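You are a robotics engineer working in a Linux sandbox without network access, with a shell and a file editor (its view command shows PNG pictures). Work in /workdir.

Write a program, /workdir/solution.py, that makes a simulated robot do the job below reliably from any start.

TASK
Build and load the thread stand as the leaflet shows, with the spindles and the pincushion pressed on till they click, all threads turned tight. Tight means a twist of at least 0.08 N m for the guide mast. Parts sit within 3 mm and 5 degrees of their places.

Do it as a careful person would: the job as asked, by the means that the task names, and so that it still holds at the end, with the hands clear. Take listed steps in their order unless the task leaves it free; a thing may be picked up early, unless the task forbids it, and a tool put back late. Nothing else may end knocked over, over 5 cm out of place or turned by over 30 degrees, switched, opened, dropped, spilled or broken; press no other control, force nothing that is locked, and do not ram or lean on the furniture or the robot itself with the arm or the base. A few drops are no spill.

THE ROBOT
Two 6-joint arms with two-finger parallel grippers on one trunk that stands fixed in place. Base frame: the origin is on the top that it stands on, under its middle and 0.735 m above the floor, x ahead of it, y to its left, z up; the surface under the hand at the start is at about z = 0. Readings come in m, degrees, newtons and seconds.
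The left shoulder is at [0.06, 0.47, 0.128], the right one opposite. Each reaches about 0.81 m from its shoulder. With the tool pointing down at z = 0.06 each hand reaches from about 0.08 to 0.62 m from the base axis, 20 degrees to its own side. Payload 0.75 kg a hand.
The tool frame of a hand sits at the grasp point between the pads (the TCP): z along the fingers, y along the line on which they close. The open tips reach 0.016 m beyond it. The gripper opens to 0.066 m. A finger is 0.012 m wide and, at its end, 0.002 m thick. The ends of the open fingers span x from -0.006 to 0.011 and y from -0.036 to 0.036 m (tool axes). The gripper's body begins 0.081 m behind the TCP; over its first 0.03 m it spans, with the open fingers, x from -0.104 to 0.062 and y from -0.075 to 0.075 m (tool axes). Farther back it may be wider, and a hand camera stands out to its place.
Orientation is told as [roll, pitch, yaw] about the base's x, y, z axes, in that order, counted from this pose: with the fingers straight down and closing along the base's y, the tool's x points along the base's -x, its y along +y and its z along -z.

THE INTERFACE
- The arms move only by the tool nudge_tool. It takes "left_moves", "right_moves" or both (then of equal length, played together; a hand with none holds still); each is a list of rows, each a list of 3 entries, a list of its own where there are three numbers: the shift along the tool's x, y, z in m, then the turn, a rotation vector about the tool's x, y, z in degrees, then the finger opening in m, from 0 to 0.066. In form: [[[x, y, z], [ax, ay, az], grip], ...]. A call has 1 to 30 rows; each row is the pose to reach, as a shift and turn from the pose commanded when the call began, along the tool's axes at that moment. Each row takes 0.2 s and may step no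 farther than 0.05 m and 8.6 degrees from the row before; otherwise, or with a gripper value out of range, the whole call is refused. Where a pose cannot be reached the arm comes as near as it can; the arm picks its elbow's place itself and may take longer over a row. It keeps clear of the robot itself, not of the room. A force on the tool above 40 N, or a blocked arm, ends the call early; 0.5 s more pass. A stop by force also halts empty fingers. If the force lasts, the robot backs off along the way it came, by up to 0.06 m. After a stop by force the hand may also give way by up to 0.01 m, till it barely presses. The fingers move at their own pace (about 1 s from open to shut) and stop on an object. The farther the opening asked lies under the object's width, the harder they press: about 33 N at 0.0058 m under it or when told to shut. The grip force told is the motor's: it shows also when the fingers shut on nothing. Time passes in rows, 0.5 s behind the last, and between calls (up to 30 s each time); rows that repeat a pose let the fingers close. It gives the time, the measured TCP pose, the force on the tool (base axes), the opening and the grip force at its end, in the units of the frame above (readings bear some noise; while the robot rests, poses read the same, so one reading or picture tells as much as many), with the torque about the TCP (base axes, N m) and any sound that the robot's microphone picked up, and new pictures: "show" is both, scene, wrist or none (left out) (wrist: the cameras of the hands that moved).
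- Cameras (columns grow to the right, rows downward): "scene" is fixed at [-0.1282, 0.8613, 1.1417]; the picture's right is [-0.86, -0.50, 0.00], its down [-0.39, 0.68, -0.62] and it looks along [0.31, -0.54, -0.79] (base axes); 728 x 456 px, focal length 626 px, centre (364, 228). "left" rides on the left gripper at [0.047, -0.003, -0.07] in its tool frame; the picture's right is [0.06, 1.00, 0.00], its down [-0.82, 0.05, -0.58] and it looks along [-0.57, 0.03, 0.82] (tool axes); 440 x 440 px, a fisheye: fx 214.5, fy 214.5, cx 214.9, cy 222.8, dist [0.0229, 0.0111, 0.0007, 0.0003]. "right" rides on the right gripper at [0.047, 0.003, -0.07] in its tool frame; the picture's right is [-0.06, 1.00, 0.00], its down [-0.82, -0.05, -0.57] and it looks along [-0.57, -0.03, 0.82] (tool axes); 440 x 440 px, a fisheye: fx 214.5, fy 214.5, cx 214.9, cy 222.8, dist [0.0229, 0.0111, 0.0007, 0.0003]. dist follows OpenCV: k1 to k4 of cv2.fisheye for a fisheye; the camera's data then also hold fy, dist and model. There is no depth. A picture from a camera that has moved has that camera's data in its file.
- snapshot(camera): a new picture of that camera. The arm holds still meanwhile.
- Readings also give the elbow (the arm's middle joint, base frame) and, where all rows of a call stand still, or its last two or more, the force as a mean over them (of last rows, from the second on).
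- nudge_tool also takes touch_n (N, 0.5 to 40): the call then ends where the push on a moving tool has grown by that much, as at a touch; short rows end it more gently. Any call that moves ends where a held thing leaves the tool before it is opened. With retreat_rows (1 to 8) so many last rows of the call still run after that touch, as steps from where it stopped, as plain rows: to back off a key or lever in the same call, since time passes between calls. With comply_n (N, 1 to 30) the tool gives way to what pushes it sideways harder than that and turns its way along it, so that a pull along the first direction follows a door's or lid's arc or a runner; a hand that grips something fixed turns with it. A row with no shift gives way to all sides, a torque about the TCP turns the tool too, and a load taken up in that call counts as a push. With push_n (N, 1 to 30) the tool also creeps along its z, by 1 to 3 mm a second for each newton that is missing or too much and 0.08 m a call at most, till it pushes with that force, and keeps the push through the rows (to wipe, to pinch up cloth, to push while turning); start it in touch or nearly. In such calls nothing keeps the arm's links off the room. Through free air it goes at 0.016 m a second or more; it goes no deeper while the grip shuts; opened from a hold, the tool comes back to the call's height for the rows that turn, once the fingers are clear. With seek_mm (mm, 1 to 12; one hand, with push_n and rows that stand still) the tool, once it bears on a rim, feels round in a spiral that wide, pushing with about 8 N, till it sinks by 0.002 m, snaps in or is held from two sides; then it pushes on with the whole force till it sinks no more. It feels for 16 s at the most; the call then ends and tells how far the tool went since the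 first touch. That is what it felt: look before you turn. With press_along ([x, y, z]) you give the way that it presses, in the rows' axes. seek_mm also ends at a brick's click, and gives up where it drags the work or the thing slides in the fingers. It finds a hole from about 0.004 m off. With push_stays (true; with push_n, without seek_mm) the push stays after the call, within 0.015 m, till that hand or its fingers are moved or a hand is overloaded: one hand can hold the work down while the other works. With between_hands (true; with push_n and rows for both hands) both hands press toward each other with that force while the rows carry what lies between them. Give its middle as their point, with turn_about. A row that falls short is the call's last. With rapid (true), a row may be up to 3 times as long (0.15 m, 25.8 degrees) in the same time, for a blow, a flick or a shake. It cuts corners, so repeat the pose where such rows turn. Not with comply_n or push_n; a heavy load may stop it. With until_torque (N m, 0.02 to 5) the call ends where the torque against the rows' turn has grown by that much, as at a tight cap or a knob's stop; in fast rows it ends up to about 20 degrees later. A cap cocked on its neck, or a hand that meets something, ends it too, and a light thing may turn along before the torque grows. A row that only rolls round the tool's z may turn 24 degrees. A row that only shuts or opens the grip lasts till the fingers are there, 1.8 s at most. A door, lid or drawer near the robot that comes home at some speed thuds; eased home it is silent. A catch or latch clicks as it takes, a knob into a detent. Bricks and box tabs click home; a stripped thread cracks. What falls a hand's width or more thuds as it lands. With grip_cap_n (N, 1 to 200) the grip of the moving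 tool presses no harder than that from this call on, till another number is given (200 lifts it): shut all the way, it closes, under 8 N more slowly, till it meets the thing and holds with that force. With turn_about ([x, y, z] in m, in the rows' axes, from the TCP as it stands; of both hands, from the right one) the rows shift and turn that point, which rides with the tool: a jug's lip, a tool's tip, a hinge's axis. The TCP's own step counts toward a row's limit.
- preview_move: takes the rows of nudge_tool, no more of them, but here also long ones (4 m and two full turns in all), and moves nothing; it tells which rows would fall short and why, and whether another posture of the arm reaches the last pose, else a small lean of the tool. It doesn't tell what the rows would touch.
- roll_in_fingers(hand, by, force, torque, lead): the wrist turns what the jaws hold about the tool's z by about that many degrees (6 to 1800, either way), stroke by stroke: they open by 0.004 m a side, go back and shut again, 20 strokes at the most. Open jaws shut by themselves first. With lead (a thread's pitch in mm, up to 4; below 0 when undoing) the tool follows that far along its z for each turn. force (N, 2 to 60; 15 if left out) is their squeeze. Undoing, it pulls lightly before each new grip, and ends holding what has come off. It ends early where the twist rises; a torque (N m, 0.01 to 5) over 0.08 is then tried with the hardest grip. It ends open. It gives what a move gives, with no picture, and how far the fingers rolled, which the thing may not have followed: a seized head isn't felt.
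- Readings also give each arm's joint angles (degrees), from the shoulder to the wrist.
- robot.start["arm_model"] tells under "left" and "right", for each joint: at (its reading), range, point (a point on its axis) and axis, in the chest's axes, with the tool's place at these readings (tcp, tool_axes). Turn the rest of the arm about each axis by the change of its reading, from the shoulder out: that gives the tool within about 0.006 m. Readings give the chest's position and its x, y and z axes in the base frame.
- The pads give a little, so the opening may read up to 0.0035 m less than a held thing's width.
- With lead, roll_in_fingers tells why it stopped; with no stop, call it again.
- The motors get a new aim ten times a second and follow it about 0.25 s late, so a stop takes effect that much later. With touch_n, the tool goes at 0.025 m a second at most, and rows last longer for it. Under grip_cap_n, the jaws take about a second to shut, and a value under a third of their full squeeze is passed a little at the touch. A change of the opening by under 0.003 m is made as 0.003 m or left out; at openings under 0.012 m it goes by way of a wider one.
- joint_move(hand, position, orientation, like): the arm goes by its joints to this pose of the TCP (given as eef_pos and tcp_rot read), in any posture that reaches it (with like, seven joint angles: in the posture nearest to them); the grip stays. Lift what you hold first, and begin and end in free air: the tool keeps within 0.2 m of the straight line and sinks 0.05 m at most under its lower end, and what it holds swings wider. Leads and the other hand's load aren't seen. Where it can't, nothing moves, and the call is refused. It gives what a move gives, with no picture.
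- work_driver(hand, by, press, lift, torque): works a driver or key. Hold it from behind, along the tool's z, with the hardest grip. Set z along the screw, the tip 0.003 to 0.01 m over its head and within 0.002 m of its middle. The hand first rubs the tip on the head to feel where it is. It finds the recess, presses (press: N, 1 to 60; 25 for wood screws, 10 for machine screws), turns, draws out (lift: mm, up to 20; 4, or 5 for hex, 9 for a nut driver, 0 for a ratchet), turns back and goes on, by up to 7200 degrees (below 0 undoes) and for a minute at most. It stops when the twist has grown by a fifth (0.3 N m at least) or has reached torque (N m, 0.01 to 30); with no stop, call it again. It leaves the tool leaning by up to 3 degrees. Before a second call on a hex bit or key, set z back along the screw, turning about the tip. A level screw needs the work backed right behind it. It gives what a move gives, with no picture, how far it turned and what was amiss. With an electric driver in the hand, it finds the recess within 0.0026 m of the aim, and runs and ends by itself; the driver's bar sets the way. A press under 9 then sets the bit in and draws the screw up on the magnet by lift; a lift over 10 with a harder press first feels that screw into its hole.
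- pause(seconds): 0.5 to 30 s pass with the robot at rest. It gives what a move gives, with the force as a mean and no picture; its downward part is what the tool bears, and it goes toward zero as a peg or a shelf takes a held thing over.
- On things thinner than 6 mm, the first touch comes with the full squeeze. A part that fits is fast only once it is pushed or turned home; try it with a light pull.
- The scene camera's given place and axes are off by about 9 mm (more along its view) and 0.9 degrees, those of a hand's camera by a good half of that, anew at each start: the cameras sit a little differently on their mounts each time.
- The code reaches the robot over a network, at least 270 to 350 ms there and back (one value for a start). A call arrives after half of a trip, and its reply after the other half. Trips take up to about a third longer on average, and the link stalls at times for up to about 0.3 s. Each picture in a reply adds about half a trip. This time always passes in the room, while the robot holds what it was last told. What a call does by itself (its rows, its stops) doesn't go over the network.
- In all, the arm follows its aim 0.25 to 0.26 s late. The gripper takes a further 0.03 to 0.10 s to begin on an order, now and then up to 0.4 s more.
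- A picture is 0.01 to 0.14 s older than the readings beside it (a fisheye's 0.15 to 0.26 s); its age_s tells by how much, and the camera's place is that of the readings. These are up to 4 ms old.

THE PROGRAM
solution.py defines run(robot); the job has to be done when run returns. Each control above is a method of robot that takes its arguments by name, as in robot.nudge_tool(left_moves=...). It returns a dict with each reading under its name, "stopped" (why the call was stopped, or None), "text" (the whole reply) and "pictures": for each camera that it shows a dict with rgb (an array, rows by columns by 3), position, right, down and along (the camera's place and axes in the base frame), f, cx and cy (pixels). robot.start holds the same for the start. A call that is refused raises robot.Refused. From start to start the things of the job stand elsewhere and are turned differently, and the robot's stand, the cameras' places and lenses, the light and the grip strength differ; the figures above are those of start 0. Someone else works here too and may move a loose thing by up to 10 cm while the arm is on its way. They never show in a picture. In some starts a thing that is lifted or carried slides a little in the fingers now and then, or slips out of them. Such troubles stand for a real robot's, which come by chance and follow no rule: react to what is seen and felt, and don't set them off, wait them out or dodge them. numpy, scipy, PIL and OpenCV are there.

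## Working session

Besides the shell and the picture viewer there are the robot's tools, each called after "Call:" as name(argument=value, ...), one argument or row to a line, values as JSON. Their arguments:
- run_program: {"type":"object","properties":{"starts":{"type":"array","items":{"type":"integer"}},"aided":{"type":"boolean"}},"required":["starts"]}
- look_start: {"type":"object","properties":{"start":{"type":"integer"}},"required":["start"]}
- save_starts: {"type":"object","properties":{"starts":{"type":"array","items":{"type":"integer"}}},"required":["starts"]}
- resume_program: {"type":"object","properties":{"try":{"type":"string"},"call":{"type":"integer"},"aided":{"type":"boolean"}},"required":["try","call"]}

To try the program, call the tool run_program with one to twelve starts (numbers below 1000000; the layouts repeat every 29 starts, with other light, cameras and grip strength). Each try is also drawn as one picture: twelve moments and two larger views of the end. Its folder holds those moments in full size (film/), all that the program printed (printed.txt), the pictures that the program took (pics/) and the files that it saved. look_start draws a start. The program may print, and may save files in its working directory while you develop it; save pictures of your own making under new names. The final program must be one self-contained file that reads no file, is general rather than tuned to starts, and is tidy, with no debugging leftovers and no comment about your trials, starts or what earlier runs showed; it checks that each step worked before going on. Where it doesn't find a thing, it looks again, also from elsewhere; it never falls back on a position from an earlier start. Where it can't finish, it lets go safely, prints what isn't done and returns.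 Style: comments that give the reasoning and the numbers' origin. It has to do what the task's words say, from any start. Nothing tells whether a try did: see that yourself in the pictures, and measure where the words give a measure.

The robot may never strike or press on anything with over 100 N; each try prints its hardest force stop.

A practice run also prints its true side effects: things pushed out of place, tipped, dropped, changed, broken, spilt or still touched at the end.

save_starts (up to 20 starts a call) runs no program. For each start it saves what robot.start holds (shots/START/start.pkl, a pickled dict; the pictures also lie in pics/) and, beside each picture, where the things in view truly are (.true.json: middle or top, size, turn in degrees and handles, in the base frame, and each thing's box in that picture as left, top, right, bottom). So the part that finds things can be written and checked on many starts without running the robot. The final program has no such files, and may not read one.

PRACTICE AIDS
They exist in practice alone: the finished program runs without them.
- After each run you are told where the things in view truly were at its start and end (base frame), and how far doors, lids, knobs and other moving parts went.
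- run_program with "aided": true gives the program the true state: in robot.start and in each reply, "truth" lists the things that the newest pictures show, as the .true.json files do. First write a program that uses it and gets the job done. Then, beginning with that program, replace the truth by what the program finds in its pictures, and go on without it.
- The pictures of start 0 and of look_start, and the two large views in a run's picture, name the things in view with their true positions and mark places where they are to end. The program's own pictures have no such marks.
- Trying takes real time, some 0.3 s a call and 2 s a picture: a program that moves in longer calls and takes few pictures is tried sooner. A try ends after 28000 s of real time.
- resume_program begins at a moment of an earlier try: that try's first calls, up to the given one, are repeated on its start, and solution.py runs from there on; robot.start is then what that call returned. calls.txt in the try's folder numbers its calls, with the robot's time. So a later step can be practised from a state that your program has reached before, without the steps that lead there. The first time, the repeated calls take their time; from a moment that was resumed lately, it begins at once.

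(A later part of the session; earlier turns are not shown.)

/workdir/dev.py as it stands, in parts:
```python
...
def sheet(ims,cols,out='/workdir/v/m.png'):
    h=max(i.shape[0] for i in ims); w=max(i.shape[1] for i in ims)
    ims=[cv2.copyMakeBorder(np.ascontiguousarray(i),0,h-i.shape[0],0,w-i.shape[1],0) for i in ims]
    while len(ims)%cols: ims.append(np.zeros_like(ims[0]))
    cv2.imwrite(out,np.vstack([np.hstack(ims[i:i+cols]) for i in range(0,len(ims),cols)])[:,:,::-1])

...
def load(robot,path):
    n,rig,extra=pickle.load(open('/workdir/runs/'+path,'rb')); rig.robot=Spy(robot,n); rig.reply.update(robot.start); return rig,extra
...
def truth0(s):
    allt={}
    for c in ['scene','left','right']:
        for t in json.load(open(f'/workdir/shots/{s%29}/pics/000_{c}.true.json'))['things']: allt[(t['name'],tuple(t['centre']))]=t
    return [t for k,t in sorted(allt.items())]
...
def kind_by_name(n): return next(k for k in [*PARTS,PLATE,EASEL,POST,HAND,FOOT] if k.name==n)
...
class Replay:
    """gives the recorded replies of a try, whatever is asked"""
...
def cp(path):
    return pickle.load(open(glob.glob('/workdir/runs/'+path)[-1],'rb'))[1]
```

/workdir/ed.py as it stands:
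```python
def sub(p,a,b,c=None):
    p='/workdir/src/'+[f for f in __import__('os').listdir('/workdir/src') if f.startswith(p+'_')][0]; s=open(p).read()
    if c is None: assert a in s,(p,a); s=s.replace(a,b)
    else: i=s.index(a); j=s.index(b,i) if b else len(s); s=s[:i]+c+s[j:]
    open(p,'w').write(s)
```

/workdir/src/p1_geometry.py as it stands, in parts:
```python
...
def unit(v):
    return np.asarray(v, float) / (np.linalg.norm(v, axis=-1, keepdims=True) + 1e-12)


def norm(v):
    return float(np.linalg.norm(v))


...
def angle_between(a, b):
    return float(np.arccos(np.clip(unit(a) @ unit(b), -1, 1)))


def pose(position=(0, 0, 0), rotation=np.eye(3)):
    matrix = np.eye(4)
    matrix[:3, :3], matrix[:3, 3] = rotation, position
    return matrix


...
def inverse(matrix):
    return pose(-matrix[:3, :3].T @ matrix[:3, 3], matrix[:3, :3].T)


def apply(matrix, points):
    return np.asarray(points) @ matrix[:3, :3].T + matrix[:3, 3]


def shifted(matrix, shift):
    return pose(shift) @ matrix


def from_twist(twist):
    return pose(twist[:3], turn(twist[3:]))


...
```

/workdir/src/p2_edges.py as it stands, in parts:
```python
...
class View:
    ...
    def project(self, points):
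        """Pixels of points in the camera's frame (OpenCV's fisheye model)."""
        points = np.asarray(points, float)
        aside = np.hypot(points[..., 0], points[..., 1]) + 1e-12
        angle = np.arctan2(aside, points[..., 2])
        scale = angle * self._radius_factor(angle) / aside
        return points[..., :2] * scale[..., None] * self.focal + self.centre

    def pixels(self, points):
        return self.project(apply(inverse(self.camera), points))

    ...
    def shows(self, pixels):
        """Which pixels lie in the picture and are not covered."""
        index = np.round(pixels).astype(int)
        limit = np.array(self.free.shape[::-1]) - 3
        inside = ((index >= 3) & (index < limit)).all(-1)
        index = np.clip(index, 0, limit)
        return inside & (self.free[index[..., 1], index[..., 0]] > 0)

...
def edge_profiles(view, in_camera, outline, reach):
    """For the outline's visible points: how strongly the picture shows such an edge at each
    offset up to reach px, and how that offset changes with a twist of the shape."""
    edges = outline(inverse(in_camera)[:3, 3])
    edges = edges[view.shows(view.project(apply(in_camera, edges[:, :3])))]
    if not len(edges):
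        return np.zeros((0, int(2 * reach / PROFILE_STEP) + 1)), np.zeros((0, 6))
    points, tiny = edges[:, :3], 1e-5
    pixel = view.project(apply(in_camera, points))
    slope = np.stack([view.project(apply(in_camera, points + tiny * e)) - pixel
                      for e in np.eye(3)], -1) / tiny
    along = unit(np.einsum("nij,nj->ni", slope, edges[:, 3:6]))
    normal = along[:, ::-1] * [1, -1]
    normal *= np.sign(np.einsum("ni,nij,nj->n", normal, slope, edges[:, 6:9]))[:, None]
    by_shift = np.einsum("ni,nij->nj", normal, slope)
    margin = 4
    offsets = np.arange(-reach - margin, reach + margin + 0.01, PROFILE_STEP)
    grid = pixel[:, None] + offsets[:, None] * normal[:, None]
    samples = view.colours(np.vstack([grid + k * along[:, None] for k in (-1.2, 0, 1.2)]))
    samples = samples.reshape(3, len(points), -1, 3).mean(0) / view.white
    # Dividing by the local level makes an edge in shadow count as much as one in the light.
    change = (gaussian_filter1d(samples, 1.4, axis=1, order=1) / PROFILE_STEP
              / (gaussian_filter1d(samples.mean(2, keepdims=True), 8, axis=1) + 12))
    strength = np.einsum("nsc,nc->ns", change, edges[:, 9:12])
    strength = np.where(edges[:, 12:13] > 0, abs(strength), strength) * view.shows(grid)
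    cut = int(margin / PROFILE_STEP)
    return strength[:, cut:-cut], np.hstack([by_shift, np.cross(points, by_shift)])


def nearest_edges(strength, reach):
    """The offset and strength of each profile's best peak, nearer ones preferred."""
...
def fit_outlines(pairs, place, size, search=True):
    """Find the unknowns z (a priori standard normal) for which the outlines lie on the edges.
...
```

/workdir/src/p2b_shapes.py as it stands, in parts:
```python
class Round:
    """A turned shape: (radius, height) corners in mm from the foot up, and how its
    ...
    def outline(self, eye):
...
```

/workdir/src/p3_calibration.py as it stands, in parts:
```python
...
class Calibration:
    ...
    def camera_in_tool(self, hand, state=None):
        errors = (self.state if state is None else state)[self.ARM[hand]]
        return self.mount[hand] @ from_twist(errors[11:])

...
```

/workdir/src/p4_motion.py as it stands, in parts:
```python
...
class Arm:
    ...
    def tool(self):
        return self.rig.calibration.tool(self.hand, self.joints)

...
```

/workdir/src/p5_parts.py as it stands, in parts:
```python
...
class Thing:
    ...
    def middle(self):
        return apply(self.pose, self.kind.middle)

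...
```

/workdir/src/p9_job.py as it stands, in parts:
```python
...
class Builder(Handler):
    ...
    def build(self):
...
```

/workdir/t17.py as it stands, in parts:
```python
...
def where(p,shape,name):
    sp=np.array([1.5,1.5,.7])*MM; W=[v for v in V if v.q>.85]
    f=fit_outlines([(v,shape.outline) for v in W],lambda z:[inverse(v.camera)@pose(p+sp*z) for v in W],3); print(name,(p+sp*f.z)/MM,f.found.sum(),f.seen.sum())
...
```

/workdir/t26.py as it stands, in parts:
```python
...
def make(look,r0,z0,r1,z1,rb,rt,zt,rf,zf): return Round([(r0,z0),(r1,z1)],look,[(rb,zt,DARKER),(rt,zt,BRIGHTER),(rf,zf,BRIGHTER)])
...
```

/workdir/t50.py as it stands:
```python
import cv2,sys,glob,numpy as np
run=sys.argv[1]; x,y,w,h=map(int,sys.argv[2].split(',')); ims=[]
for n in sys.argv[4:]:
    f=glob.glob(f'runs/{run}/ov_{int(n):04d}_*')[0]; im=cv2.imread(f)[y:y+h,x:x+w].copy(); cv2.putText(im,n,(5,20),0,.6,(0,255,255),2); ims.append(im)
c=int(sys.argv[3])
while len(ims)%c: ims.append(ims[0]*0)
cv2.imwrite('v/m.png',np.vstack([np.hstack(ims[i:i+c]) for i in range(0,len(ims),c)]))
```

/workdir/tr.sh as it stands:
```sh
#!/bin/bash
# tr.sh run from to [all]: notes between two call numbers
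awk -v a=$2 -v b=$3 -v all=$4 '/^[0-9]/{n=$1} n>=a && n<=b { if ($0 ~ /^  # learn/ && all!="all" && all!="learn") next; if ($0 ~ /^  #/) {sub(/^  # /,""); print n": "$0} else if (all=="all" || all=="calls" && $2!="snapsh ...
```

View /workdir/v/m.png

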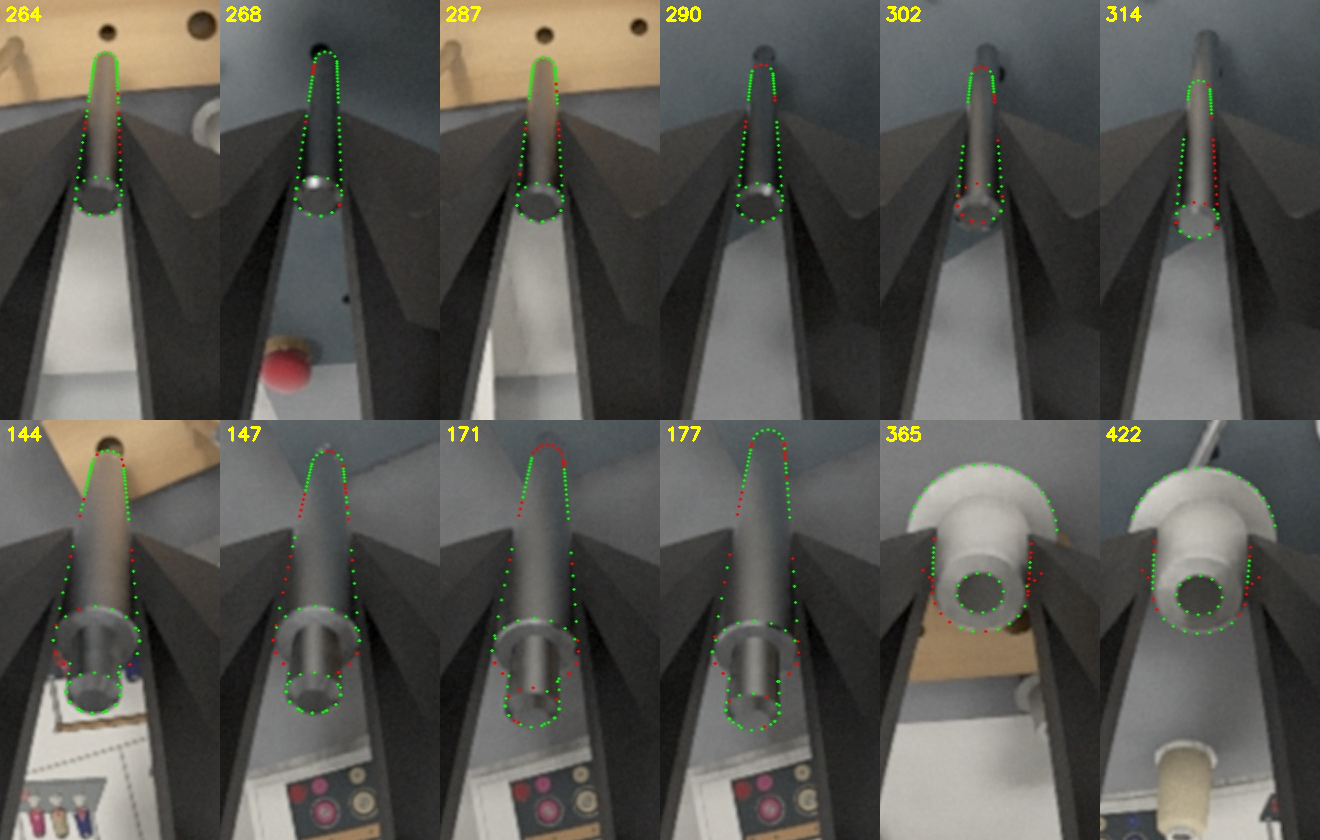

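```bash
cd /workdir && cp -r src bak/src_ctx7 && cat > t51.py <<'E'
import dev,inspect
from dev import *
out=[]
for run in('025_start3','025_start4'):
    b=cp(run+'/cp_found_*'); n0=int(glob.glob(f'runs/{run}/cp_found_*')[0].split('_')[-1][:-4]); b.robot=R=Replay(run,n0)
    def dbg(*a):
        if a[0]=='picture':
            _,v,M,kind=a; ctx=inspect.stack()[1].function
            v=copy.copy(v); v.free=v.free.copy()
            out.append(dict(run=run,n=R.n,ctx=ctx,view=v,pose=M.copy(),kind=kind.name,plate=b.scene.plate.pose.copy(),cit=b.calibration.camera_in_tool(v.hand)))
    dev.DEBUG=dbg
    try: b.build()
    except (End,Trouble,AssertionError) as e: print(run,R.n,repr(e))
pickle.dump(out,open('parts025.pkl','wb'))
import collections; print(collections.Counter((o['kind'],o['ctx']) for o in out))
for t in truth0(3): print(t['name'],t['size'],t['centre'])
E
time python3 t51.py 2>&1 | grep -v "no longer\|held so" | cut -c1-900; cat t13.py | head -50
```

```text
cone holder: the left hand was stopped: stopped in row 7 (left hand): the force on the tool passed its limit at 52 N (the readings are from after the stop); the commanded pose is now the measured one
025_start3 686 Trouble("the beige bobbin isn't mounted")
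cone holder: the cone holder slipped out of the left hand
cone holder: the fingers met 50 mm instead of the cone holder
cone holder: the cone holder lies otherwise than it seemed
cone holder: the cone holder lies otherwise than it seemed
cone holder: no hand can move the cone holder
cone holder: no hand can move the cone holder
cone holder: no hand can move the cone holder
cone holder: no hand can move the cone holder
025_start4 429 Trouble("the cone holder isn't mounted")
Counter({('cone holder', 'sight_load'): 27, ('spindle', 'sight_load'): 24, ('cone holder', 'sight'): 23, ('rack', 'sight'): 20, ('mast', 'sight_load'): 16, ('pincushion', 'sight_load'): 8, ('spindle', 'seated'): 6, ('cone holder', 'seated'): 5, ('blue cone', 'sight'): 5, ('blue cone', 'sight_load'): 5, ('blue bobbin', 'sight'): 5, ('blue bobbin', 'sight_load'): 5, ('beige bobbin', 'sight'): 5, ('mast', 'seated'): 4, ('pincushion', 'sight'): 4, ('beige bobbin', 'sight_load'): 4, ('guide bar', 'sight'): 2, ('pincushion', 'seated'): 2, ('beige cone', 'sight'): 2, ('beige cone', 'sight_load'): 2, ('pink cone', 'sight'): 2, ('pink cone', 'sight_load'): 2, ('guide bar', 'sight_load'): 1, ('blue cone', 'seated'): 1, ('beige cone', 'seated'): 1, ('pink cone', 'seated'): 1, ('blue bobbin', 'seated'): 1})
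cone holder [0.036, 0.036, 0.03] [0.342, 0.257, 0.024]
cone holder [0.036, 0.036, 0.03] [0.405, 0.416, 0.024]
cone holder [0.036, 0.036, 0.03] [0.531, 0.435, 0.024]
guide mast [0.014, 0.014, 0.149] [0.47, 0.24, 0.088]
guide mast [0.014, 0.014, 0.149] [0.47, 0.42, 0.088]
large metal bobbin [0.025, 0.025, 0.011] [0.327, -0.177, 0.015]
large metal bobbin [0.025, 0.025, 0.011] [0.358, -0.294, 0.015]
large metal bobbin [0.025, 0.025, 0.011] [0.359, -0.368, 0.015]
quilting thread cone [0.05, 0.05, 0.066] [0.451, -0.47, 0.033]
quilting thread cone [0.05, 0.05, 0.066] [0.497, -0.316, 0.042]
quilting thread cone [0.05, 0.05, 0.066] [0.511, 0.086, 0.042]
steel spindle [0.008, 0.008, 0.09] [0.47, 0.285, 0.058]
steel spindle [0.008, 0.008, 0.09] [0.47, 0.33, 0.058]
steel spindle [0.008, 0.008, 0.09] [0.47, 0.375, 0.058]
thread guide bar [0.244, 0.02, 0.009] [0.249, 0.126, 0.014]
thread stand base [0.26, 0.13, 0.03] [0.38, 0.05, 0.024]
from dev import *
from scipy.optimize import minimize
V=[v for t,v in pickle.load(open('runs/010_start4/views.pkl','rb'))]
def fit_shape(make,theta,inst,names,iters=4):
    """inst: list of (pose, [views]); per-view small shifts are refit each round"""
    theta=np.array(theta,float); inst=[[(M.copy(),v) for v in vs] for M,vs in inst]; items=[x for l in inst for x in l]
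    for it in range(iters):
        S=make(*theta)
        for k,(M,v) in enumerate(items):
            sp=np.array([2,2,.3])*MM*(1 if it==0 else .4); C=inverse(v.camera)
            f=fit_outlines([(v,S.outline)],lambda z:[C@shifted(M,sp*z)],3,it==0); items[k]=(shifted(M,sp*f.z),v)
        def score(t):
            S=make(*t); s=0
            for M,v in items:
                st,_=edge_profiles(v,inverse(v.camera)@M,S.outline,1); s+=np.tanh(np.maximum(st[:,1:4].mean(1),0)/.15).mean() if len(st) else 0
            return s
        for step in(.4,.2,.1):
            for j in range(len(theta)):
                c=[theta+np.eye(len(theta))[j]*step*k for k in(-2,-1,0,1,2)]; theta=c[int(np.argmax([score(t) for t in c]))]
    print(dict(zip(names.split(),theta.round(1).tolist())))
    S=make(*theta)
    return [overlay(v,[(M,S.outline)],5,(*v.pixels(apply(M,(0,0,S.heights.max()/2))),36)) if S.heights.max()<.04 else overlay(v,[(M,S.outline)],2.5,(*v.pixels(apply(M,(0,0,S.heights.max()/2))),72)) for M,v in items]
def P(x,y,z=9): return pose(np.array([x,y,z])*MM)
PINK=(-.45,.8,-.2,0); RED=(-.8,.5,.3,0); BEIGE=(-.9,0,.9,0); WOOD=(-.8,0,.8,0); BLUE=(.6,.3,-.9,0)
ims=[]
if __name__=='__main__':
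  ims+=fit_shape(lambda r0,r1,z1,r2,z2,rb,zt:Round([(r0,3),(r1,z1),(r2,z2)],PINK,[(rb,zt,DARKER)]),[21.5,17.5,61,12,65,7,72],[(P(427,-341),[V[5],V[6]])],'r0 r1 z1 r2 z2 rb zt')
  ims+=fit_shape(lambda r0,z0,r1,r2,z2,rb:Round([(r0,0),(r0,z0),(r1,z0),(r2,z2)],BRIGHTER,[(rb,z2,DARKER)]),[18,3,11.5,9.3,30,4.5],[(P(391,187),[V[7],V[8],V[10]]),(P(381,334),[V[7],V[8],V[9],V[10]])],'r0 z0 r1 r2 z2 rb')
  ims+=fit_shape(lambda r0,z0,rb:Round([(r0,0),(r0,z0)],PINK,[(rb,z0,DARKER)]),[12.5,11,3.2],[(P(344.5,-218.5),[V[3],V[4],V[1]])],'r0 z0 rb')
  ims+=fit_shape(lambda r,h,zc:Round([(r*np.cos(a),zc+h*np.sin(a)) for a in np.linspace(-.7,1.4,8)],RED),[16.5,12,16],[(P(265,-202),[V[1],V[3],V[4],V[0]])],'r h zc')
  sheet(ims,6)
real	1m38.791s
user	1m38.201s
sys	0m0.520s
```

```bash
cd /workdir && cat > t52.py <<'E'
from dev import *
P=pickle.load(open('parts025.pkl','rb'))
name=sys.argv[1]; ns=[int(a) for a in sys.argv[2:]]; ims=[]
for o in P:
    if name in o['kind'] and o['n']+(1000 if o['run'][-1]=='4' else 0) in ns:
        v=o['view']; k=kind_by_name(o['kind']); c=v.pixels(apply(o['pose'],k.middle)); d=norm(apply(o['pose'],k.middle)-v.camera[:3,3]); w=int(215*1.45*max(k.radius,k.middle[2])/d); K=160/w
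        im=cv2.getRectSubPix(cv2.resize(v.rgb,None,fx=K,fy=K,interpolation=cv2.INTER_CUBIC),(320,320),tuple((c+.5)*K-.5)); im=np.uint8(255*(im/255)**.75)
        C=inverse(v.camera)@o['pose']; E=k.outline(inverse(C)[:3,3]); uv=v.project(apply(C,E[:,:3]))
        for q in uv[v.shows(uv)]: cv2.circle(im,tuple(np.int32(((q-c)*K+159.5)*16)),10,(0,255,0),-1,cv2.LINE_AA,4)
        cv2.putText(im,f"{o['n']} {o['ctx']}",(4,14),0,.5,(255,255,0)); ims.append(im)
if not ns: print([(o['n']+(1000 if o['run'][-1]=='4' else 0),o['ctx'][-4:]) for o in P if name in o['kind']])
else: sheet(ims,4)
E
python3 t52.py holder; python3 t52.py cushion; python3 t52.py bobbin; python3 t52.py holder 51 53 57 66 365 408 450 438
```

```text
[(51, 'ight'), (53, 'ight'), (57, 'load'), (59, 'load'), (61, 'load'), (66, 'ight'), (359, 'ight'), (361, 'ight'), (365, 'load'), (369, 'load'), (382, 'load'), (388, 'load'), (394, 'load'), (400, 'load'), (408, 'ated'), (413, 'ight'), (415, 'ight'), (419, 'load'), (422, 'load'), (430, 'ated'), (432, 'ight'), (434, 'ight'), (438, 'load'), (442, 'load'), (450, 'ated'), (1043, 'ight'), (1045, 'ight'), (1049, 'load'), (1051, 'load'), (1053, 'load'), (1058, 'ight'), (1323, 'ight'), (1325, 'ight'), (1329, 'load'), (1332, 'load'), (1340, 'ated'), (1343, 'ight'), (1345, 'ight'), (1349, 'load'), (1353, 'load'), (1359, 'load'), (1365, 'load'), (1371, 'load'), (1377, 'load'), (1385, 'ated'), (1388, 'ight'), (1390, 'ight'), (1394, 'load'), (1398, 'load'), (1404, 'load'), (1414, 'ight'), (1416, 'ight'), (1423, 'ight'), (1425, 'ight'), (1428, 'ight')]
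[(212, 'ight'), (214, 'ight'), (218, 'load'), (221, 'load'), (227, 'load'), (233, 'load'), (239, 'load'), (245, 'load'), (255, 'ated'), (1188, 'ight'), (1190, 'ight'), (1194, 'load'), (1197, 'load'), (1208, 'ated')]
[(532, 'ight'), (534, 'ight'), (538, 'load'), (540, 'load'), (542, 'load'), (547, 'ight'), (551, 'ight'), (553, 'ight'), (557, 'load'), (561, 'load'), (569, 'ated'), (572, 'ight'), (574, 'ight'), (578, 'load'), (580, 'load'), (582, 'load'), (587, 'ight'), (591, 'ight'), (593, 'ight'), (597, 'load')]
```

View /workdir/v/m.png

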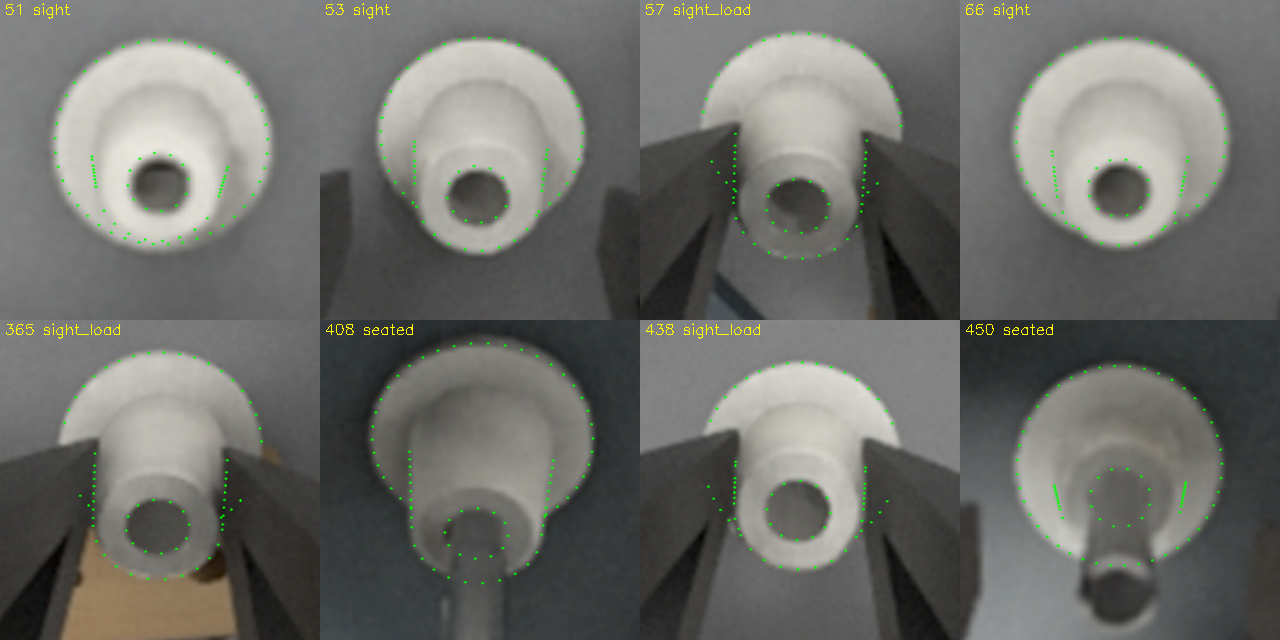

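```bash
cd /workdir && cat > t53.py <<'E'
from dev import *
from scipy.optimize import least_squares
P=pickle.load(open('parts025.pkl','rb'))
def edge_rays(v,M,E,reach=3):
    """rays of the found edge points of outline rows E (part frame)"""
    C=inverse(v.camera)@M; E=E[v.shows(v.project(apply(C,E[:,:3])))]
    if not len(E): return np.zeros((0,3))
    st,_=edge_profiles(v,C,lambda e:E,reach); d,h=nearest_edges(st,reach)
    p=v.project(apply(C,E[:,:3])); t=unit(v.project(apply(C,E[:,:3]+1e-5*E[:,3:6]))-p); n=t[:,::-1]*[1,-1]
    n*=np.sign((n*(v.project(apply(C,E[:,:3]+1e-5*E[:,6:9]))-p)).sum(1))[:,None]
    return np.array([v.ray(q) for q in (p+d[:,None]*n)[h>1.5*EDGE_FLOOR]]).reshape(-1,3)
def bundle(name,make,circles,ctxs=('sight',),skip=(),fix={},only=None):
    """circles: [(r,z)] of the model; make(circles)->outline"""
    circles=np.array(circles,float); obs=[dict(o) for o in P if name in o['kind'] and o['ctx'] in ctxs and o['n']+(1000 if o['run'][-1]=='4' else 0) not in skip and angle_between(o['pose'][:3,2],UP)<(.01 if o['ctx']=='sight' else 1)]
    for it in range(3):
        out=make(circles); data=[]
        for o in obs:
            v,M=o['view'],o['pose']; eye=apply(inverse(M),v.camera[:3,3]); E=out(eye); rr=np.hypot(E[:,0],E[:,1])
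            data.append((eye,[edge_rays(v,M,E[(abs(rr-r*MM)<1e-5)&(abs(E[:,2]-z*MM)<1e-5)&(abs(E[:,5])<1e-3)],3-it*.5)@M[:3,:3] for r,z in circles]))
        def res(x):
            c=x[:circles.size].reshape(-1,2); xy=x[circles.size:].reshape(-1,2); R=[]
            for (eye,rays),s in zip(data,xy):
                for (r,z),ry in zip(c,rays):
                    p=eye/MM+ry*((z-eye[2]/MM)/ry[:,2:]); R.append((np.linalg.norm(p[:,:2]-s,axis=1)-r)*.215/norm(eye-z*MM*UP))
            return np.concatenate(R+[[30*(c[i,j]-val) for (i,j),val in fix.items()],.05*(c-circles).ravel()])
        f=least_squares(res,np.r_[circles.ravel(),np.zeros(2*len(obs))],loss='cauchy',f_scale=.4)
        circles=f.x[:circles.size].reshape(-1,2); sd=np.sqrt(np.diag(np.linalg.pinv(f.jac.T@f.jac))[:circles.size])*.5
        for o,s in zip(obs,f.x[circles.size:].reshape(-1,2)): o['pose']=o['pose']@pose(np.r_[s*MM,0])
    print(name,len(obs),circles.tolist().__repr__()[:0],circles.round(2).tolist(),'sd',sd,'res %.2f'%np.median(abs(f.fun)),[sum(len(d[1][i]) for d in data) for i in range(len(circles))])
    return circles
if __name__=='__main__':
    mk=lambda c:Round([(c[0,0],c[0,1]-.01),tuple(c[0]),(11.3,c[0,1]),tuple(c[1])],BRIGHTER,[(*c[2],DARKER)],spacing=1.2).outline
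    sk=(1414,1416,1423,1425,1428)
    bundle('holder',mk,[(17.8,3.3),(9,29.6),(4.4,29.6)],skip=sk)
    bundle('holder',mk,[(17.8,3.3),(9,29.6),(4.4,29.6)],skip=sk,fix={(0,0):18})
    mk=lambda c:Round([(c[0,0],0),tuple(c[0])],(0,0,0,0),[(*c[1],DARKER)],spacing=1.2).outline
E
time python3 t53.py; python3 t52.py bobbin 532 534 538 553 557 561 569 593 574 578 597 587; cp v/m.png v/m2.png; python3 t52.py cushion 212 214 218 221 255 1190 1194 1208
```

```text
holder 16  [[18.04, 4.21], [8.59, 30.37], [4.24, 30.46]] sd [0.1  0.75 0.1  0.64 0.03 0.62] res 0.13 [815, 315, 352]
holder 16  [[18.0, 4.52], [8.58, 30.59], [4.23, 30.71]] sd [0.02 0.18 0.09 0.3  0.02 0.22] res 0.13 [813, 317, 352]
real	0m2.812s
user	0m2.685s
sys	0m0.108s
```

View /workdir/v/m2.png

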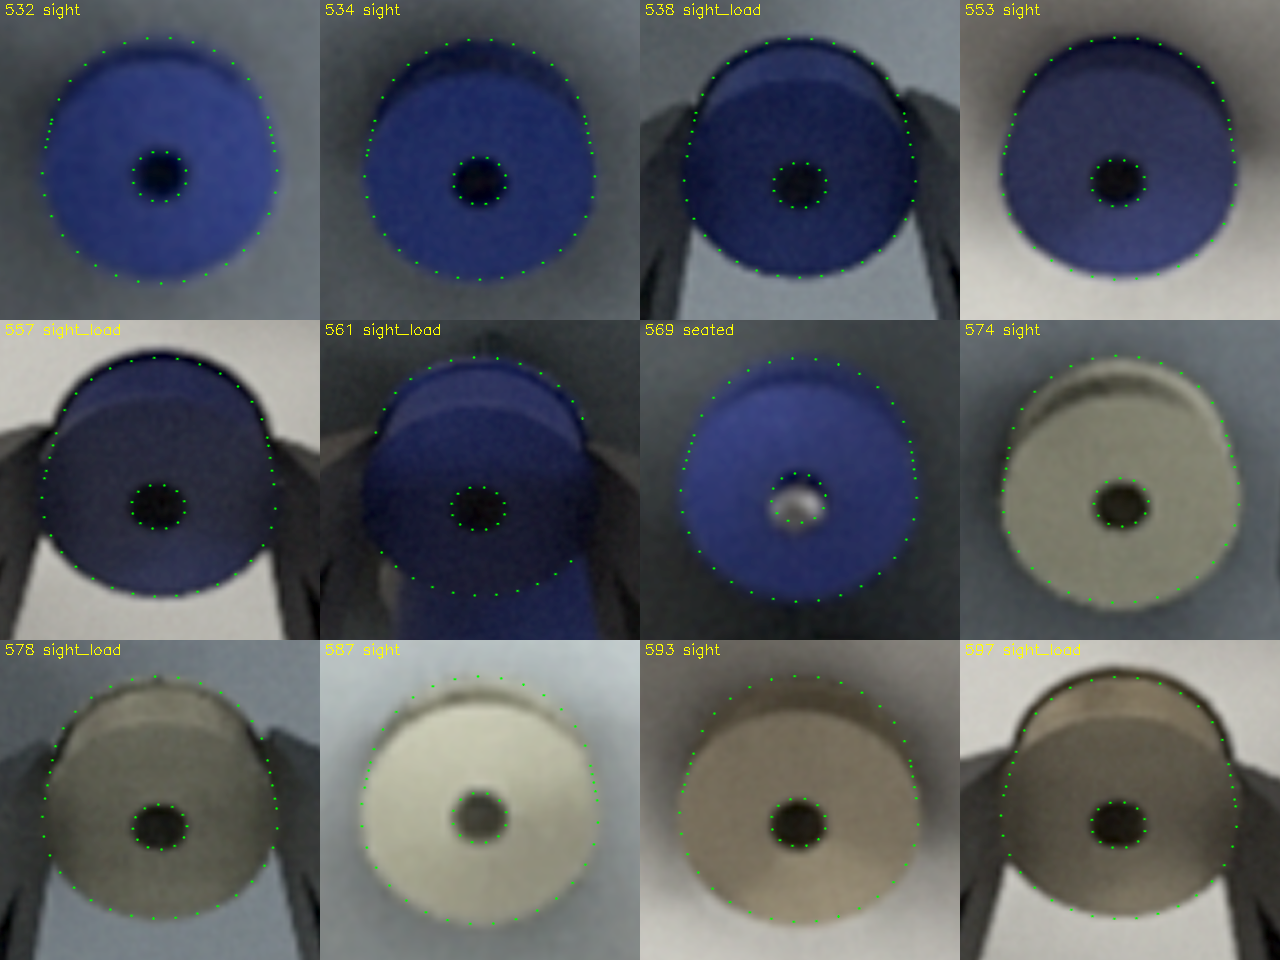

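View /workdir/v/m.png

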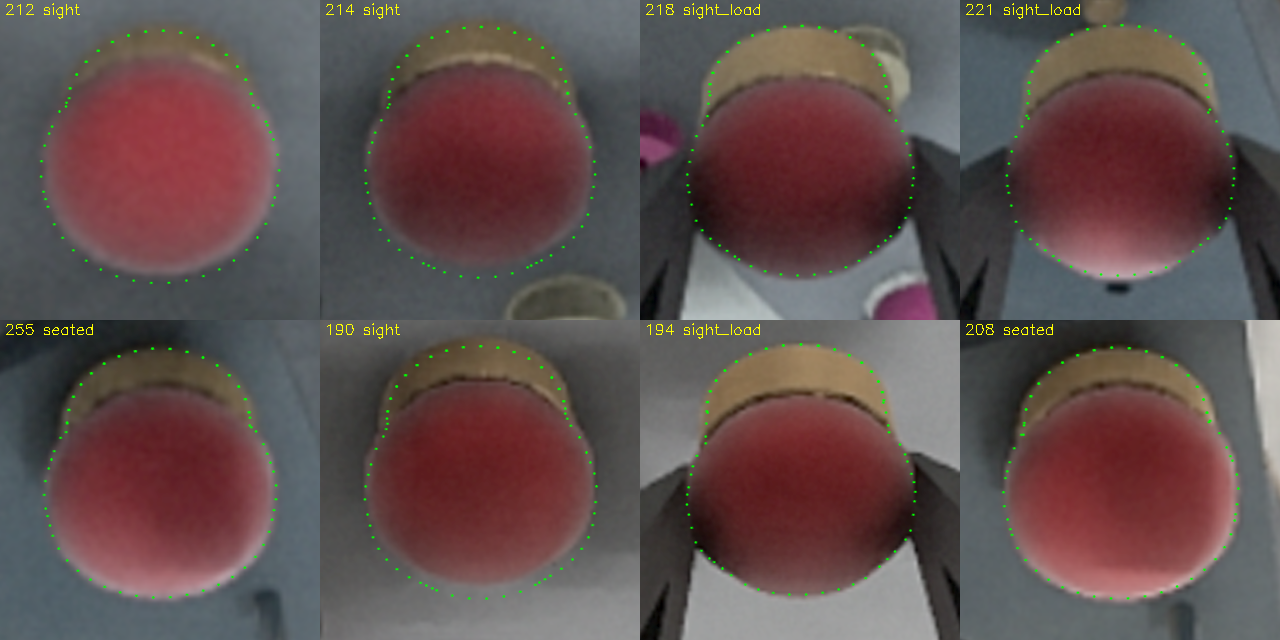

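```bash
cd /workdir && python3 - <<'E'
from ed import sub
sub('p2_','''    strength = np.where(edges[:, 12:13] > 0, abs(strength), strength) * view.shows(grid)''','''    strength = np.where(edges[:, 12:13] > 0, np.sqrt((change**2).mean(2)), strength) * view.shows(grid)''')
E
cat > t54.py <<'E'
from t53 import *
A=ANY_SHADE
mk=lambda c:Round([tuple(c[0]),tuple(c[1])],A,[(*c[1],A),(*c[2],DARKER)],spacing=1.2).outline
bundle('bobbin',mk,[(12.5,0),(12.5,11),(2.9,11)])
bundle('bobbin',mk,[(12.5,0),(12.5,11),(2.9,11)],fix={(0,1):0})
mk=lambda c:Round([(c[0,0],c[0,1]-.01),tuple(c[0]),(11.3,c[0,1]),tuple(c[1])],A,[(*c[1],A),(*c[2],DARKER),(*c[3],A)],spacing=1.2).outline
bundle('holder',mk,[(18,4),(8.55,30),(4.25,30),(11.3,4.01)],skip=(1414,1416,1423,1425,1428))
mk=lambda c:Round([tuple(c[0]),tuple(c[1]),(13.5,c[1,1]),(15.5,14),(15.8,18.5),(14.5,23),(10,27)],A,[(*c[1],A)],spacing=1.2).outline
bundle('cushion',mk,[(15.2,0),(15.2,9)],fix={(0,1):0})
E
python3 t54.py; python3 - <<'E'
import json,glob
for s in (6,11,18,26,0,2,5):
  for f in glob.glob(f'/workdir/shots/{s}/pics/*.true.json'):
    for t in json.load(open(f))['things']:
        if 'cushion' in t['name']: print(s,t)
E
grep -i cushion /workdir/runs/025_start4/*.txt | grep -v "#" | head -3
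```

```text
bobbin 10  [[12.08, 6.72], [12.12, 16.53], [2.63, 16.7]] sd [0.09 0.74 0.07 0.58 0.04 0.59] res 0.16 [250, 908, 127]
bobbin 10  [[12.01, 0.0], [12.57, 12.41], [2.73, 12.55]] sd [0.16 0.02 0.05 0.4  0.04 0.41] res 0.18 [224, 965, 136]
holder 16  [[18.04, 4.23], [8.63, 30.3], [4.24, 30.46], [11.48, 4.65]] sd [0.06 0.43 0.04 0.34 0.02 0.35 0.05 0.47] res 0.14 [1342, 930, 352, 486]
cushion 4  [[15.22, -0.0], [16.72, 13.98]] sd [0.2  0.02 0.06 0.34] res 0.24 [98, 260]Traceback (most recent call last):
  File "<stdin>", line 2, in <module>
  File "/workdir/ed.py", line 2, in sub
    p='/workdir/src/'+[f for f in __import__('os').listdir('/workdir/src') if f.startswith(p+'_')][0]; s=open(p).read()
                      ~~~~~~~~~~~~~~~~~~~~~~~~~~~~~~~~~~~~~~~~~~~~~~~~~~~~~~~~~~~~~~~~~~~~~~~~~~~~^^^
IndexError: list index out of range
```

```bash
cd /workdir && python3 - <<'E'
from ed import sub
sub('p2','''    strength = np.where(edges[:, 12:13] > 0, abs(strength), strength) * view.shows(grid)''','''    strength = np.where(edges[:, 12:13] > 0, np.sqrt((change**2).mean(2)), strength) * view.shows(grid)''')
E
python3 t54.py; cat > t55.py <<'E'
from dev import *
P=pickle.load(open('parts025.pkl','rb'))
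# side-rectified pictures of held / standing parts: rectify on the plane through the axis, facing the camera
name=sys.argv[1]; ns=[int(a) for a in sys.argv[2:]]; ims=[]
for o in P:
    if name in o['kind'] and o['n']+(1000 if o['run'][-1]=='4' else 0) in ns:
        v=o['view']; k=kind_by_name(o['kind']); c=v.pixels(apply(o['pose'],k.middle)); d=norm(apply(o['pose'],k.middle)-v.camera[:3,3]); w=int(215*1.3*max(k.radius,k.middle[2])/d); K=210/w
        g=cv2.GaussianBlur(np.float32(v.rgb),(0,0),.7); g=cv2.getRectSubPix(cv2.resize(g,None,fx=K,fy=K,interpolation=cv2.INTER_CUBIC),(420,420),tuple((c+.5)*K-.5))
        e=np.sqrt((np.gradient(g,axis=0)**2+np.gradient(g,axis=1)**2).mean(2))*K/(cv2.GaussianBlur(g.mean(2),(0,0),3*K)+12); im=np.uint8(np.dstack([np.clip(e/.15,0,1)*255]*3))
        C=inverse(v.camera)@o['pose']; E=k.outline(inverse(C)[:3,3]); uv=v.project(apply(C,E[:,:3]))
        for q in uv[v.shows(uv)]: cv2.circle(im,tuple(np.int32(((q-c)*K+209.5)*16)),20,(255,0,0),-1,cv2.LINE_AA,4)
        cv2.putText(im,f"{o['n']} {o['ctx']}",(4,14),0,.5,(255,255,0)); ims.append(im)
sheet(ims,3)
E
python3 t55.py cushion 214 218 221 1190 1194 1208
```

```text
bobbin 10  [[12.08, 6.49], [12.14, 16.37], [2.64, 16.54]] sd [0.09 0.72 0.06 0.56 0.04 0.57] res 0.15 [252, 957, 127]
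bobbin 10  [[11.95, 0.0], [12.56, 12.57], [2.73, 12.72]] sd [0.16 0.02 0.05 0.39 0.04 0.41] res 0.18 [228, 1009, 136]
holder 16  [[18.04, 4.24], [8.63, 30.29], [4.24, 30.47], [11.48, 4.67]] sd [0.06 0.43 0.04 0.34 0.02 0.35 0.05 0.47] res 0.14 [1342, 934, 352, 487]
cushion 4  [[14.99, 0.0], [16.6, 14.47]] sd [0.14 0.02 0.05 0.3 ] res 0.19 [119, 250]
```

View /workdir/v/m.png

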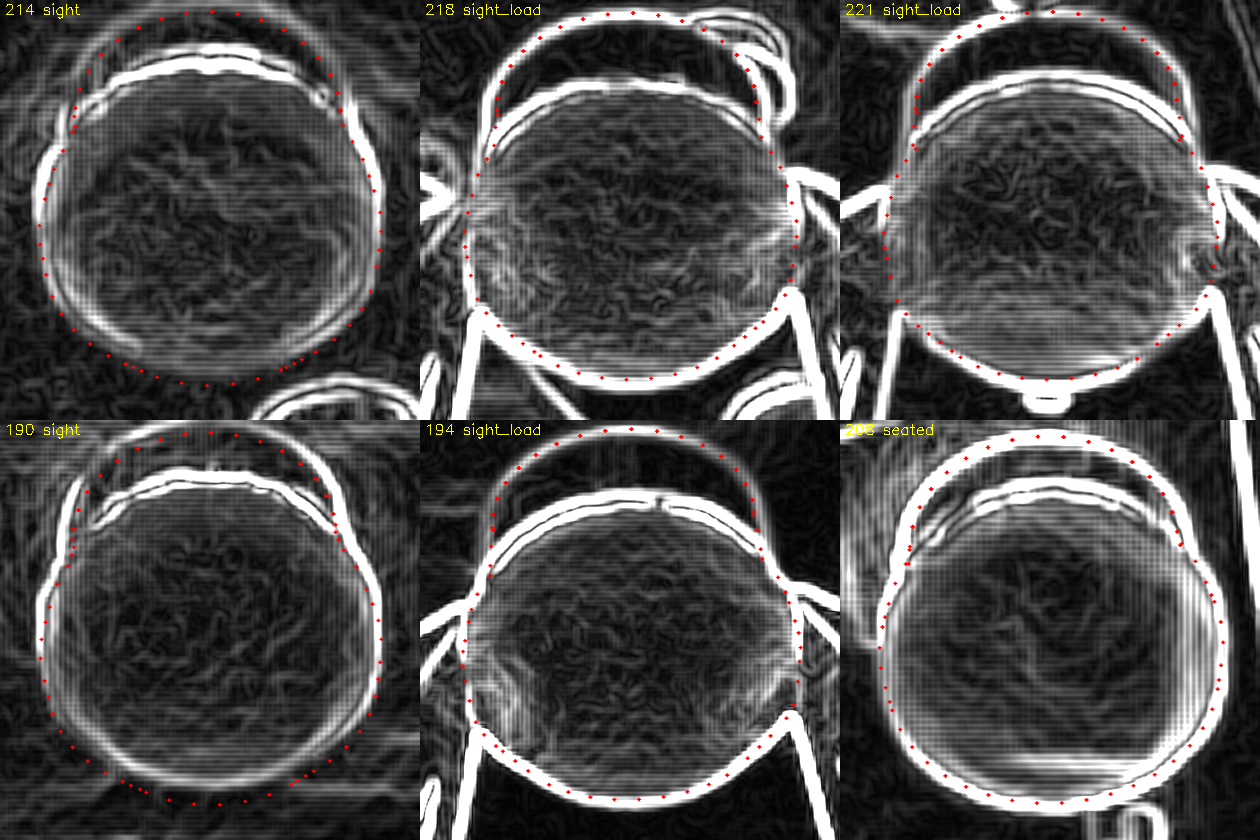

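```bash
cd /workdir && cat > t56.py <<'E'
from dev import *
P=pickle.load(open('parts025.pkl','rb')); A=ANY_SHADE
def fit_shape(name,make,theta,names,skip=(),iters=5,ctxs=('sight','sight_load','seated')):
    theta=np.array(theta,float); obs=[dict(o) for o in P if name in o['kind'] and o['ctx'] in ctxs and o['n']+(1000 if o['run'][-1]=='4' else 0) not in skip]
    for o in obs:
        o['p0']=o['pose'].copy()
        if o['ctx']=='seated': o['pose']=pose(o['pose'][:3,3]*[1,1,0]+[0,0,.023])
    def refit(S,o,k=1):
        v,M=o['view'],o['pose']; C=inverse(v.camera)
        if o['ctx']=='sight_load':
            pad=v.tool@pose(PAD); sp=k*np.array([2*MM,.5*MM,2*MM,.3*DEG,2*DEG,0]); g=lambda z:pad@from_twist(sp*z)@inverse(pad)@M
        else: g=lambda z:shifted(M,k*np.array([2,2,.2])*MM*z[:3])
        return g(fit_outlines([(v,S.outline)],lambda z:[C@g(z)],6,False).z)
    def score(t,re=False):
        S=make(*t); s=0
        for o in obs:
            M=refit(S,o,.5) if re else o['pose']
            st,_=edge_profiles(o['view'],inverse(o['view'].camera)@M,S.outline,1); s+=np.tanh(np.maximum(st[:,1:4].mean(1),0)/.1).mean() if len(st) else 0
        return s/len(obs)
    for it in range(iters):
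        S=make(*theta)
        for o in obs: o['pose']=refit(S,o)
        for j in range(len(theta)):
            step=(.6,.4,.3,.2,.15,.1)[it]; c=[theta+np.eye(len(theta))[j]*step*k for k in(-2,-1,0,1,2)]; theta=c[int(np.argmax([score(t,True) for t in c]))]
        print(dict(zip(names.split(),theta.round(1).tolist())),'%.3f'%score(theta,True),flush=True)
    for o in obs:
        if o['ctx']=='sight_load': H=inverse(o['view'].tool)@o['pose']; print(o['n'],H[:3,3]/MM,'pitch %.1f'%(np.arctan2(H[0,2],-H[2,2])/DEG),end='; ')
    print(); return theta
if __name__=='__main__':
    fit_shape('cushion',lambda rb,hb,r,h,zc:Round([(rb,0),(rb,hb),(rb-2,hb)]+[(r*np.cos(a),zc+h*np.sin(a)) for a in np.linspace(-.3,1.4,7)],A),[15.2,11,16.5,11,17],'rb hb r h zc',skip=(227,233,239,245))
E
time python3 t56.py
```

```text
{'rb': 15.2, 'hb': 10.4, 'r': 16.5, 'h': 11.6, 'zc': 17.0} 0.786
{'rb': 15.2, 'hb': 10.4, 'r': 16.5, 'h': 11.6, 'zc': 17.0} 0.789
{'rb': 15.2, 'hb': 10.4, 'r': 16.5, 'h': 11.9, 'zc': 16.7} 0.792
{'rb': 15.0, 'hb': 10.0, 'r': 16.5, 'h': 12.3, 'zc': 16.7} 0.796
{'rb': 15.2, 'hb': 9.7, 'r': 16.5, 'h': 12.3, 'zc': 16.7} 0.796
218 [ 9.53 -0.24 26.97] pitch -19.1; 221 [ 9.87 -0.03 26.17] pitch -19.6; 194 [ 9.1  -0.08 26.98] pitch -17.7; 197 [ 9.45 -0.02 26.42] pitch -18.7; 
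real	0m8.795s
user	0m8.702s
sys	0m0.084s
```

```bash
cd /workdir && W=150 ./tr.sh 025_start4 128 150 calls | cut -c1-150; python3 t50.py 025_start4 300,230,260,520 5 94 97 138 141 147 2>&1 | tail -1; ls runs/025_start4 | grep "ov_.*mast" | tr '\n' ' '
```

```text
128 {'left: 1} t271.0 [371.7 249.8 147.6] [0.6, -1.6, 13.5] F[-0.7, -1.1, 0.9] T[0.14, 0.14, 0.02] w21.6 f0 
129 {'left: 9} t273.7 [371.4 250.1 201.6] [0.8, -1.5, 13.6] F[0.1, -1.1, -4.7] T[-0.06, -0.15, -0.04] w21.6 f0 
130: seated mast [0.36 -0.32 -0.38] 0.67
130: checkpoint step0_130 130
130: fetch mast left 0.7/0.6
131 {'left: 18} t279.3 [471.1 236.9 189.7] [1.3, -1.7, -32.3] F[5.8, -2.7, -0.2] T[-0.06, -0.05, 0.0] w27.4 f0 
132: sight rack [-0.99 -1.58 0. ] tilt 0 merit 0.90
133 {'left: 6} t281.9 [469.4 235.5 159.4] [1.5, -1.7, -32.6] F[2.5, -1.4, 3.3] T[0.07, 0.18, 0.02] w27.4 f0 
134: sight rack [0.35 -0.24 0. ] tilt 0 merit 0.89
135 {'left: 8} t284.9 [469.1 233.2 134.1] [1.6, -1.7, -32.6] F[0.7, -0.2, 3.3] T[0.04, 0.22, 0.03] w27.4 f0 
135: pick mast left [0.32 1.35 1.93] [0.32 1.35 1.93] lean 0
136 {'left: 1} t286.4 [469. 234.1 131.9] [1.5, -1.4, -32.6] F[-5.3, 4.3, -0.1] T[-0.06, -0.25, 0.03] w12.7 f33 
137 {'left: 9} t289.1 [468.5 233.9 185.2] [1.6, -1.2, -32.4] F[0.9, -1.0, -5.3] T[-0.13, -0.17, 0.0] w12.6 f33 
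138: in hand mast [-1.14 -0.02 2.36 -0.65 1.68 0. ] [0.61 0.53] [96] foot [1.4 1.21 121.33]
139 {'left: 18} t294.3 [307.4 36.8 187.2] [0.6, -3.4, -48.4] F[6.5, -12.7, 1.9] T[0.25, 0.0, 0.04] w12.6 f33 
140 {'left: 5} t296.1 [308.2 35.5 176.4] [0.5, -3.7, -48.1] F[5.0, -8.9, 2.1] T[0.22, 0.04, 0.02] w12.6 f33 
141: in hand mast [-0.04 -0.03 -0.09 0.05 -0.3 0. ] [0.46 0.43] [95] foot [0.77 1.09 121.23]
142 {'left: 5} t298.6 [307.5 35.7 165.6] [0.2, -3.2, -48.1] F[1.4, -0.5, 6.7] T[0.3, 0.11, 0.02] w12.6 f33 
143 {'left: 4} t300.2 [309.3 34.1 165.2] [0.0, -4.4, -48.0] F[4.1, -6.7, 15.6] T[0.24, 0.13, -0.01] w12.6 f33 
144 {'left: 9} t302.9 [308.9 36.2 154.6] [0.3, -4.1, -48.0] F[1.6, -4.4, 18.5] T[0.19, 0.18, -0.02] w12.5 f33 
144: peck mast aim [0. 0. 0.] before [3.6 3.95 0. ] at [0.78 2.78 0. ] sunk -1.2
145 {'left: 3} t304.4 [307. 37.8 153.9] [0.7, -2.1, -48.1] F[-4.3, 7.3, -0.3] T[-0.28, -0.1, 0.0] w12.5 f33 
146 {'left: 6} t306.5 [307.1 37.2 170.3] [0.7, -2.4, -48.0] F[0.2, -0.7, -5.1] T[-0.15, -0.18, -0.02] w12.5 f33 
147: in hand mast [2.05 0.04 0.13 0.64 -5.34 0. ] [0.38 0.61] [94] foot [-7.48 -0.1 120.67]
148 {'left: 4} t308.8 [308.3 32.9 162.2] [0.8, 2.0, -48.1] F[-7.2, 10.8, -3.3] T[-0.11, -0.21, -0.02] w12.5 f33 
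149 {'left: 4} t310.4 [310.1 33.1 157.1] [0.8, 2.1, -48.1] F[-0.5, -1.4, 2.1] T[0.17, 0.13, 0.03] w12.5 f33 
150 {'left: 6} t312.4 [310.3 33.3 153.5] [0.9, 1.5, -48.1] F[4.0, -7.3, 10.8] T[0.19, 0.25, 0.02] w12.5 f33 
150: peck mast aim [0. 0. 0.] before [0.99 0.9 -0. ] at [1.22 2.2 -0. ] sunk -1.1
IndexError: list index out of range
ov_0089_mast.jpg ov_0092_mast.jpg ov_0098_mast.jpg ov_0130_mast.jpg ov_0138_mast.jpg ov_0141_mast.jpg ov_0147_mast.jpg ov_0153_mast.jpg ov_0185_mast.jpg 
```

```bash
cd /workdir && python3 t50.py 025_start4 310,200,250,480 5 89 92 138 141 147; cat t48.py
```

```text
from dev import *
import dev
run=sys.argv[1]; a,z=int(sys.argv[3]),int(sys.argv[4])
b=cp(f'{run}/cp_{sys.argv[2]}_*.pkl'); n0=int(glob.glob(f'runs/{run}/cp_{sys.argv[2]}_*.pkl')[-1].split('_')[-1][:-4])
b.robot=R=Replay(run,n0,z)
orig=Handler.sight_load
def sl(self,arm,view):
    orig(self,arm,view); t=arm.load
    if R.n<a: return
    P=self.scene.plate.pose; T=self.truth
    est=view.tool@t.in_hand; foot=t.in_hand[:3,3]
    j=apply(view.tool,foot)-apply(arm.tool,foot)
    c=apply(est,t.kind.middle); base=[x for x in T if 'base' in x['name']][0]
    M=flat_pose(*base['centre'][:2],yaw_of(P),MAT_TOP)@inverse(P)
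    tt=min(T,key=lambda x:norm(np.array(x['centre'])-apply(M,c)))
    print(R.n,t.kind.name[:7],'jit',(P[:3,:3].T@j*1e3).round(1),'est-true(tool)',(view.tool[:3,:3].T@(apply(M,c)-tt['centre'])*1e3).round(1),'tilt est %.0f true %s'%(angle_between(est[:3,2],UP)/DEG,tt['tilt']),'plate',(P[:2,3]*1e3).round(1),'%.2f'%(yaw_of(P)/DEG),base['centre'][:2],[x['tilt'] for x in T if 'spindle' in x['name']])
Handler.sight_load=sl
ol=Rig.look
def look(self,hand):
    self.truth=self.robot.L[0][3]['truth']; return ol(self,hand)
Rig.look=look
try: b.build()
except End: pass
```

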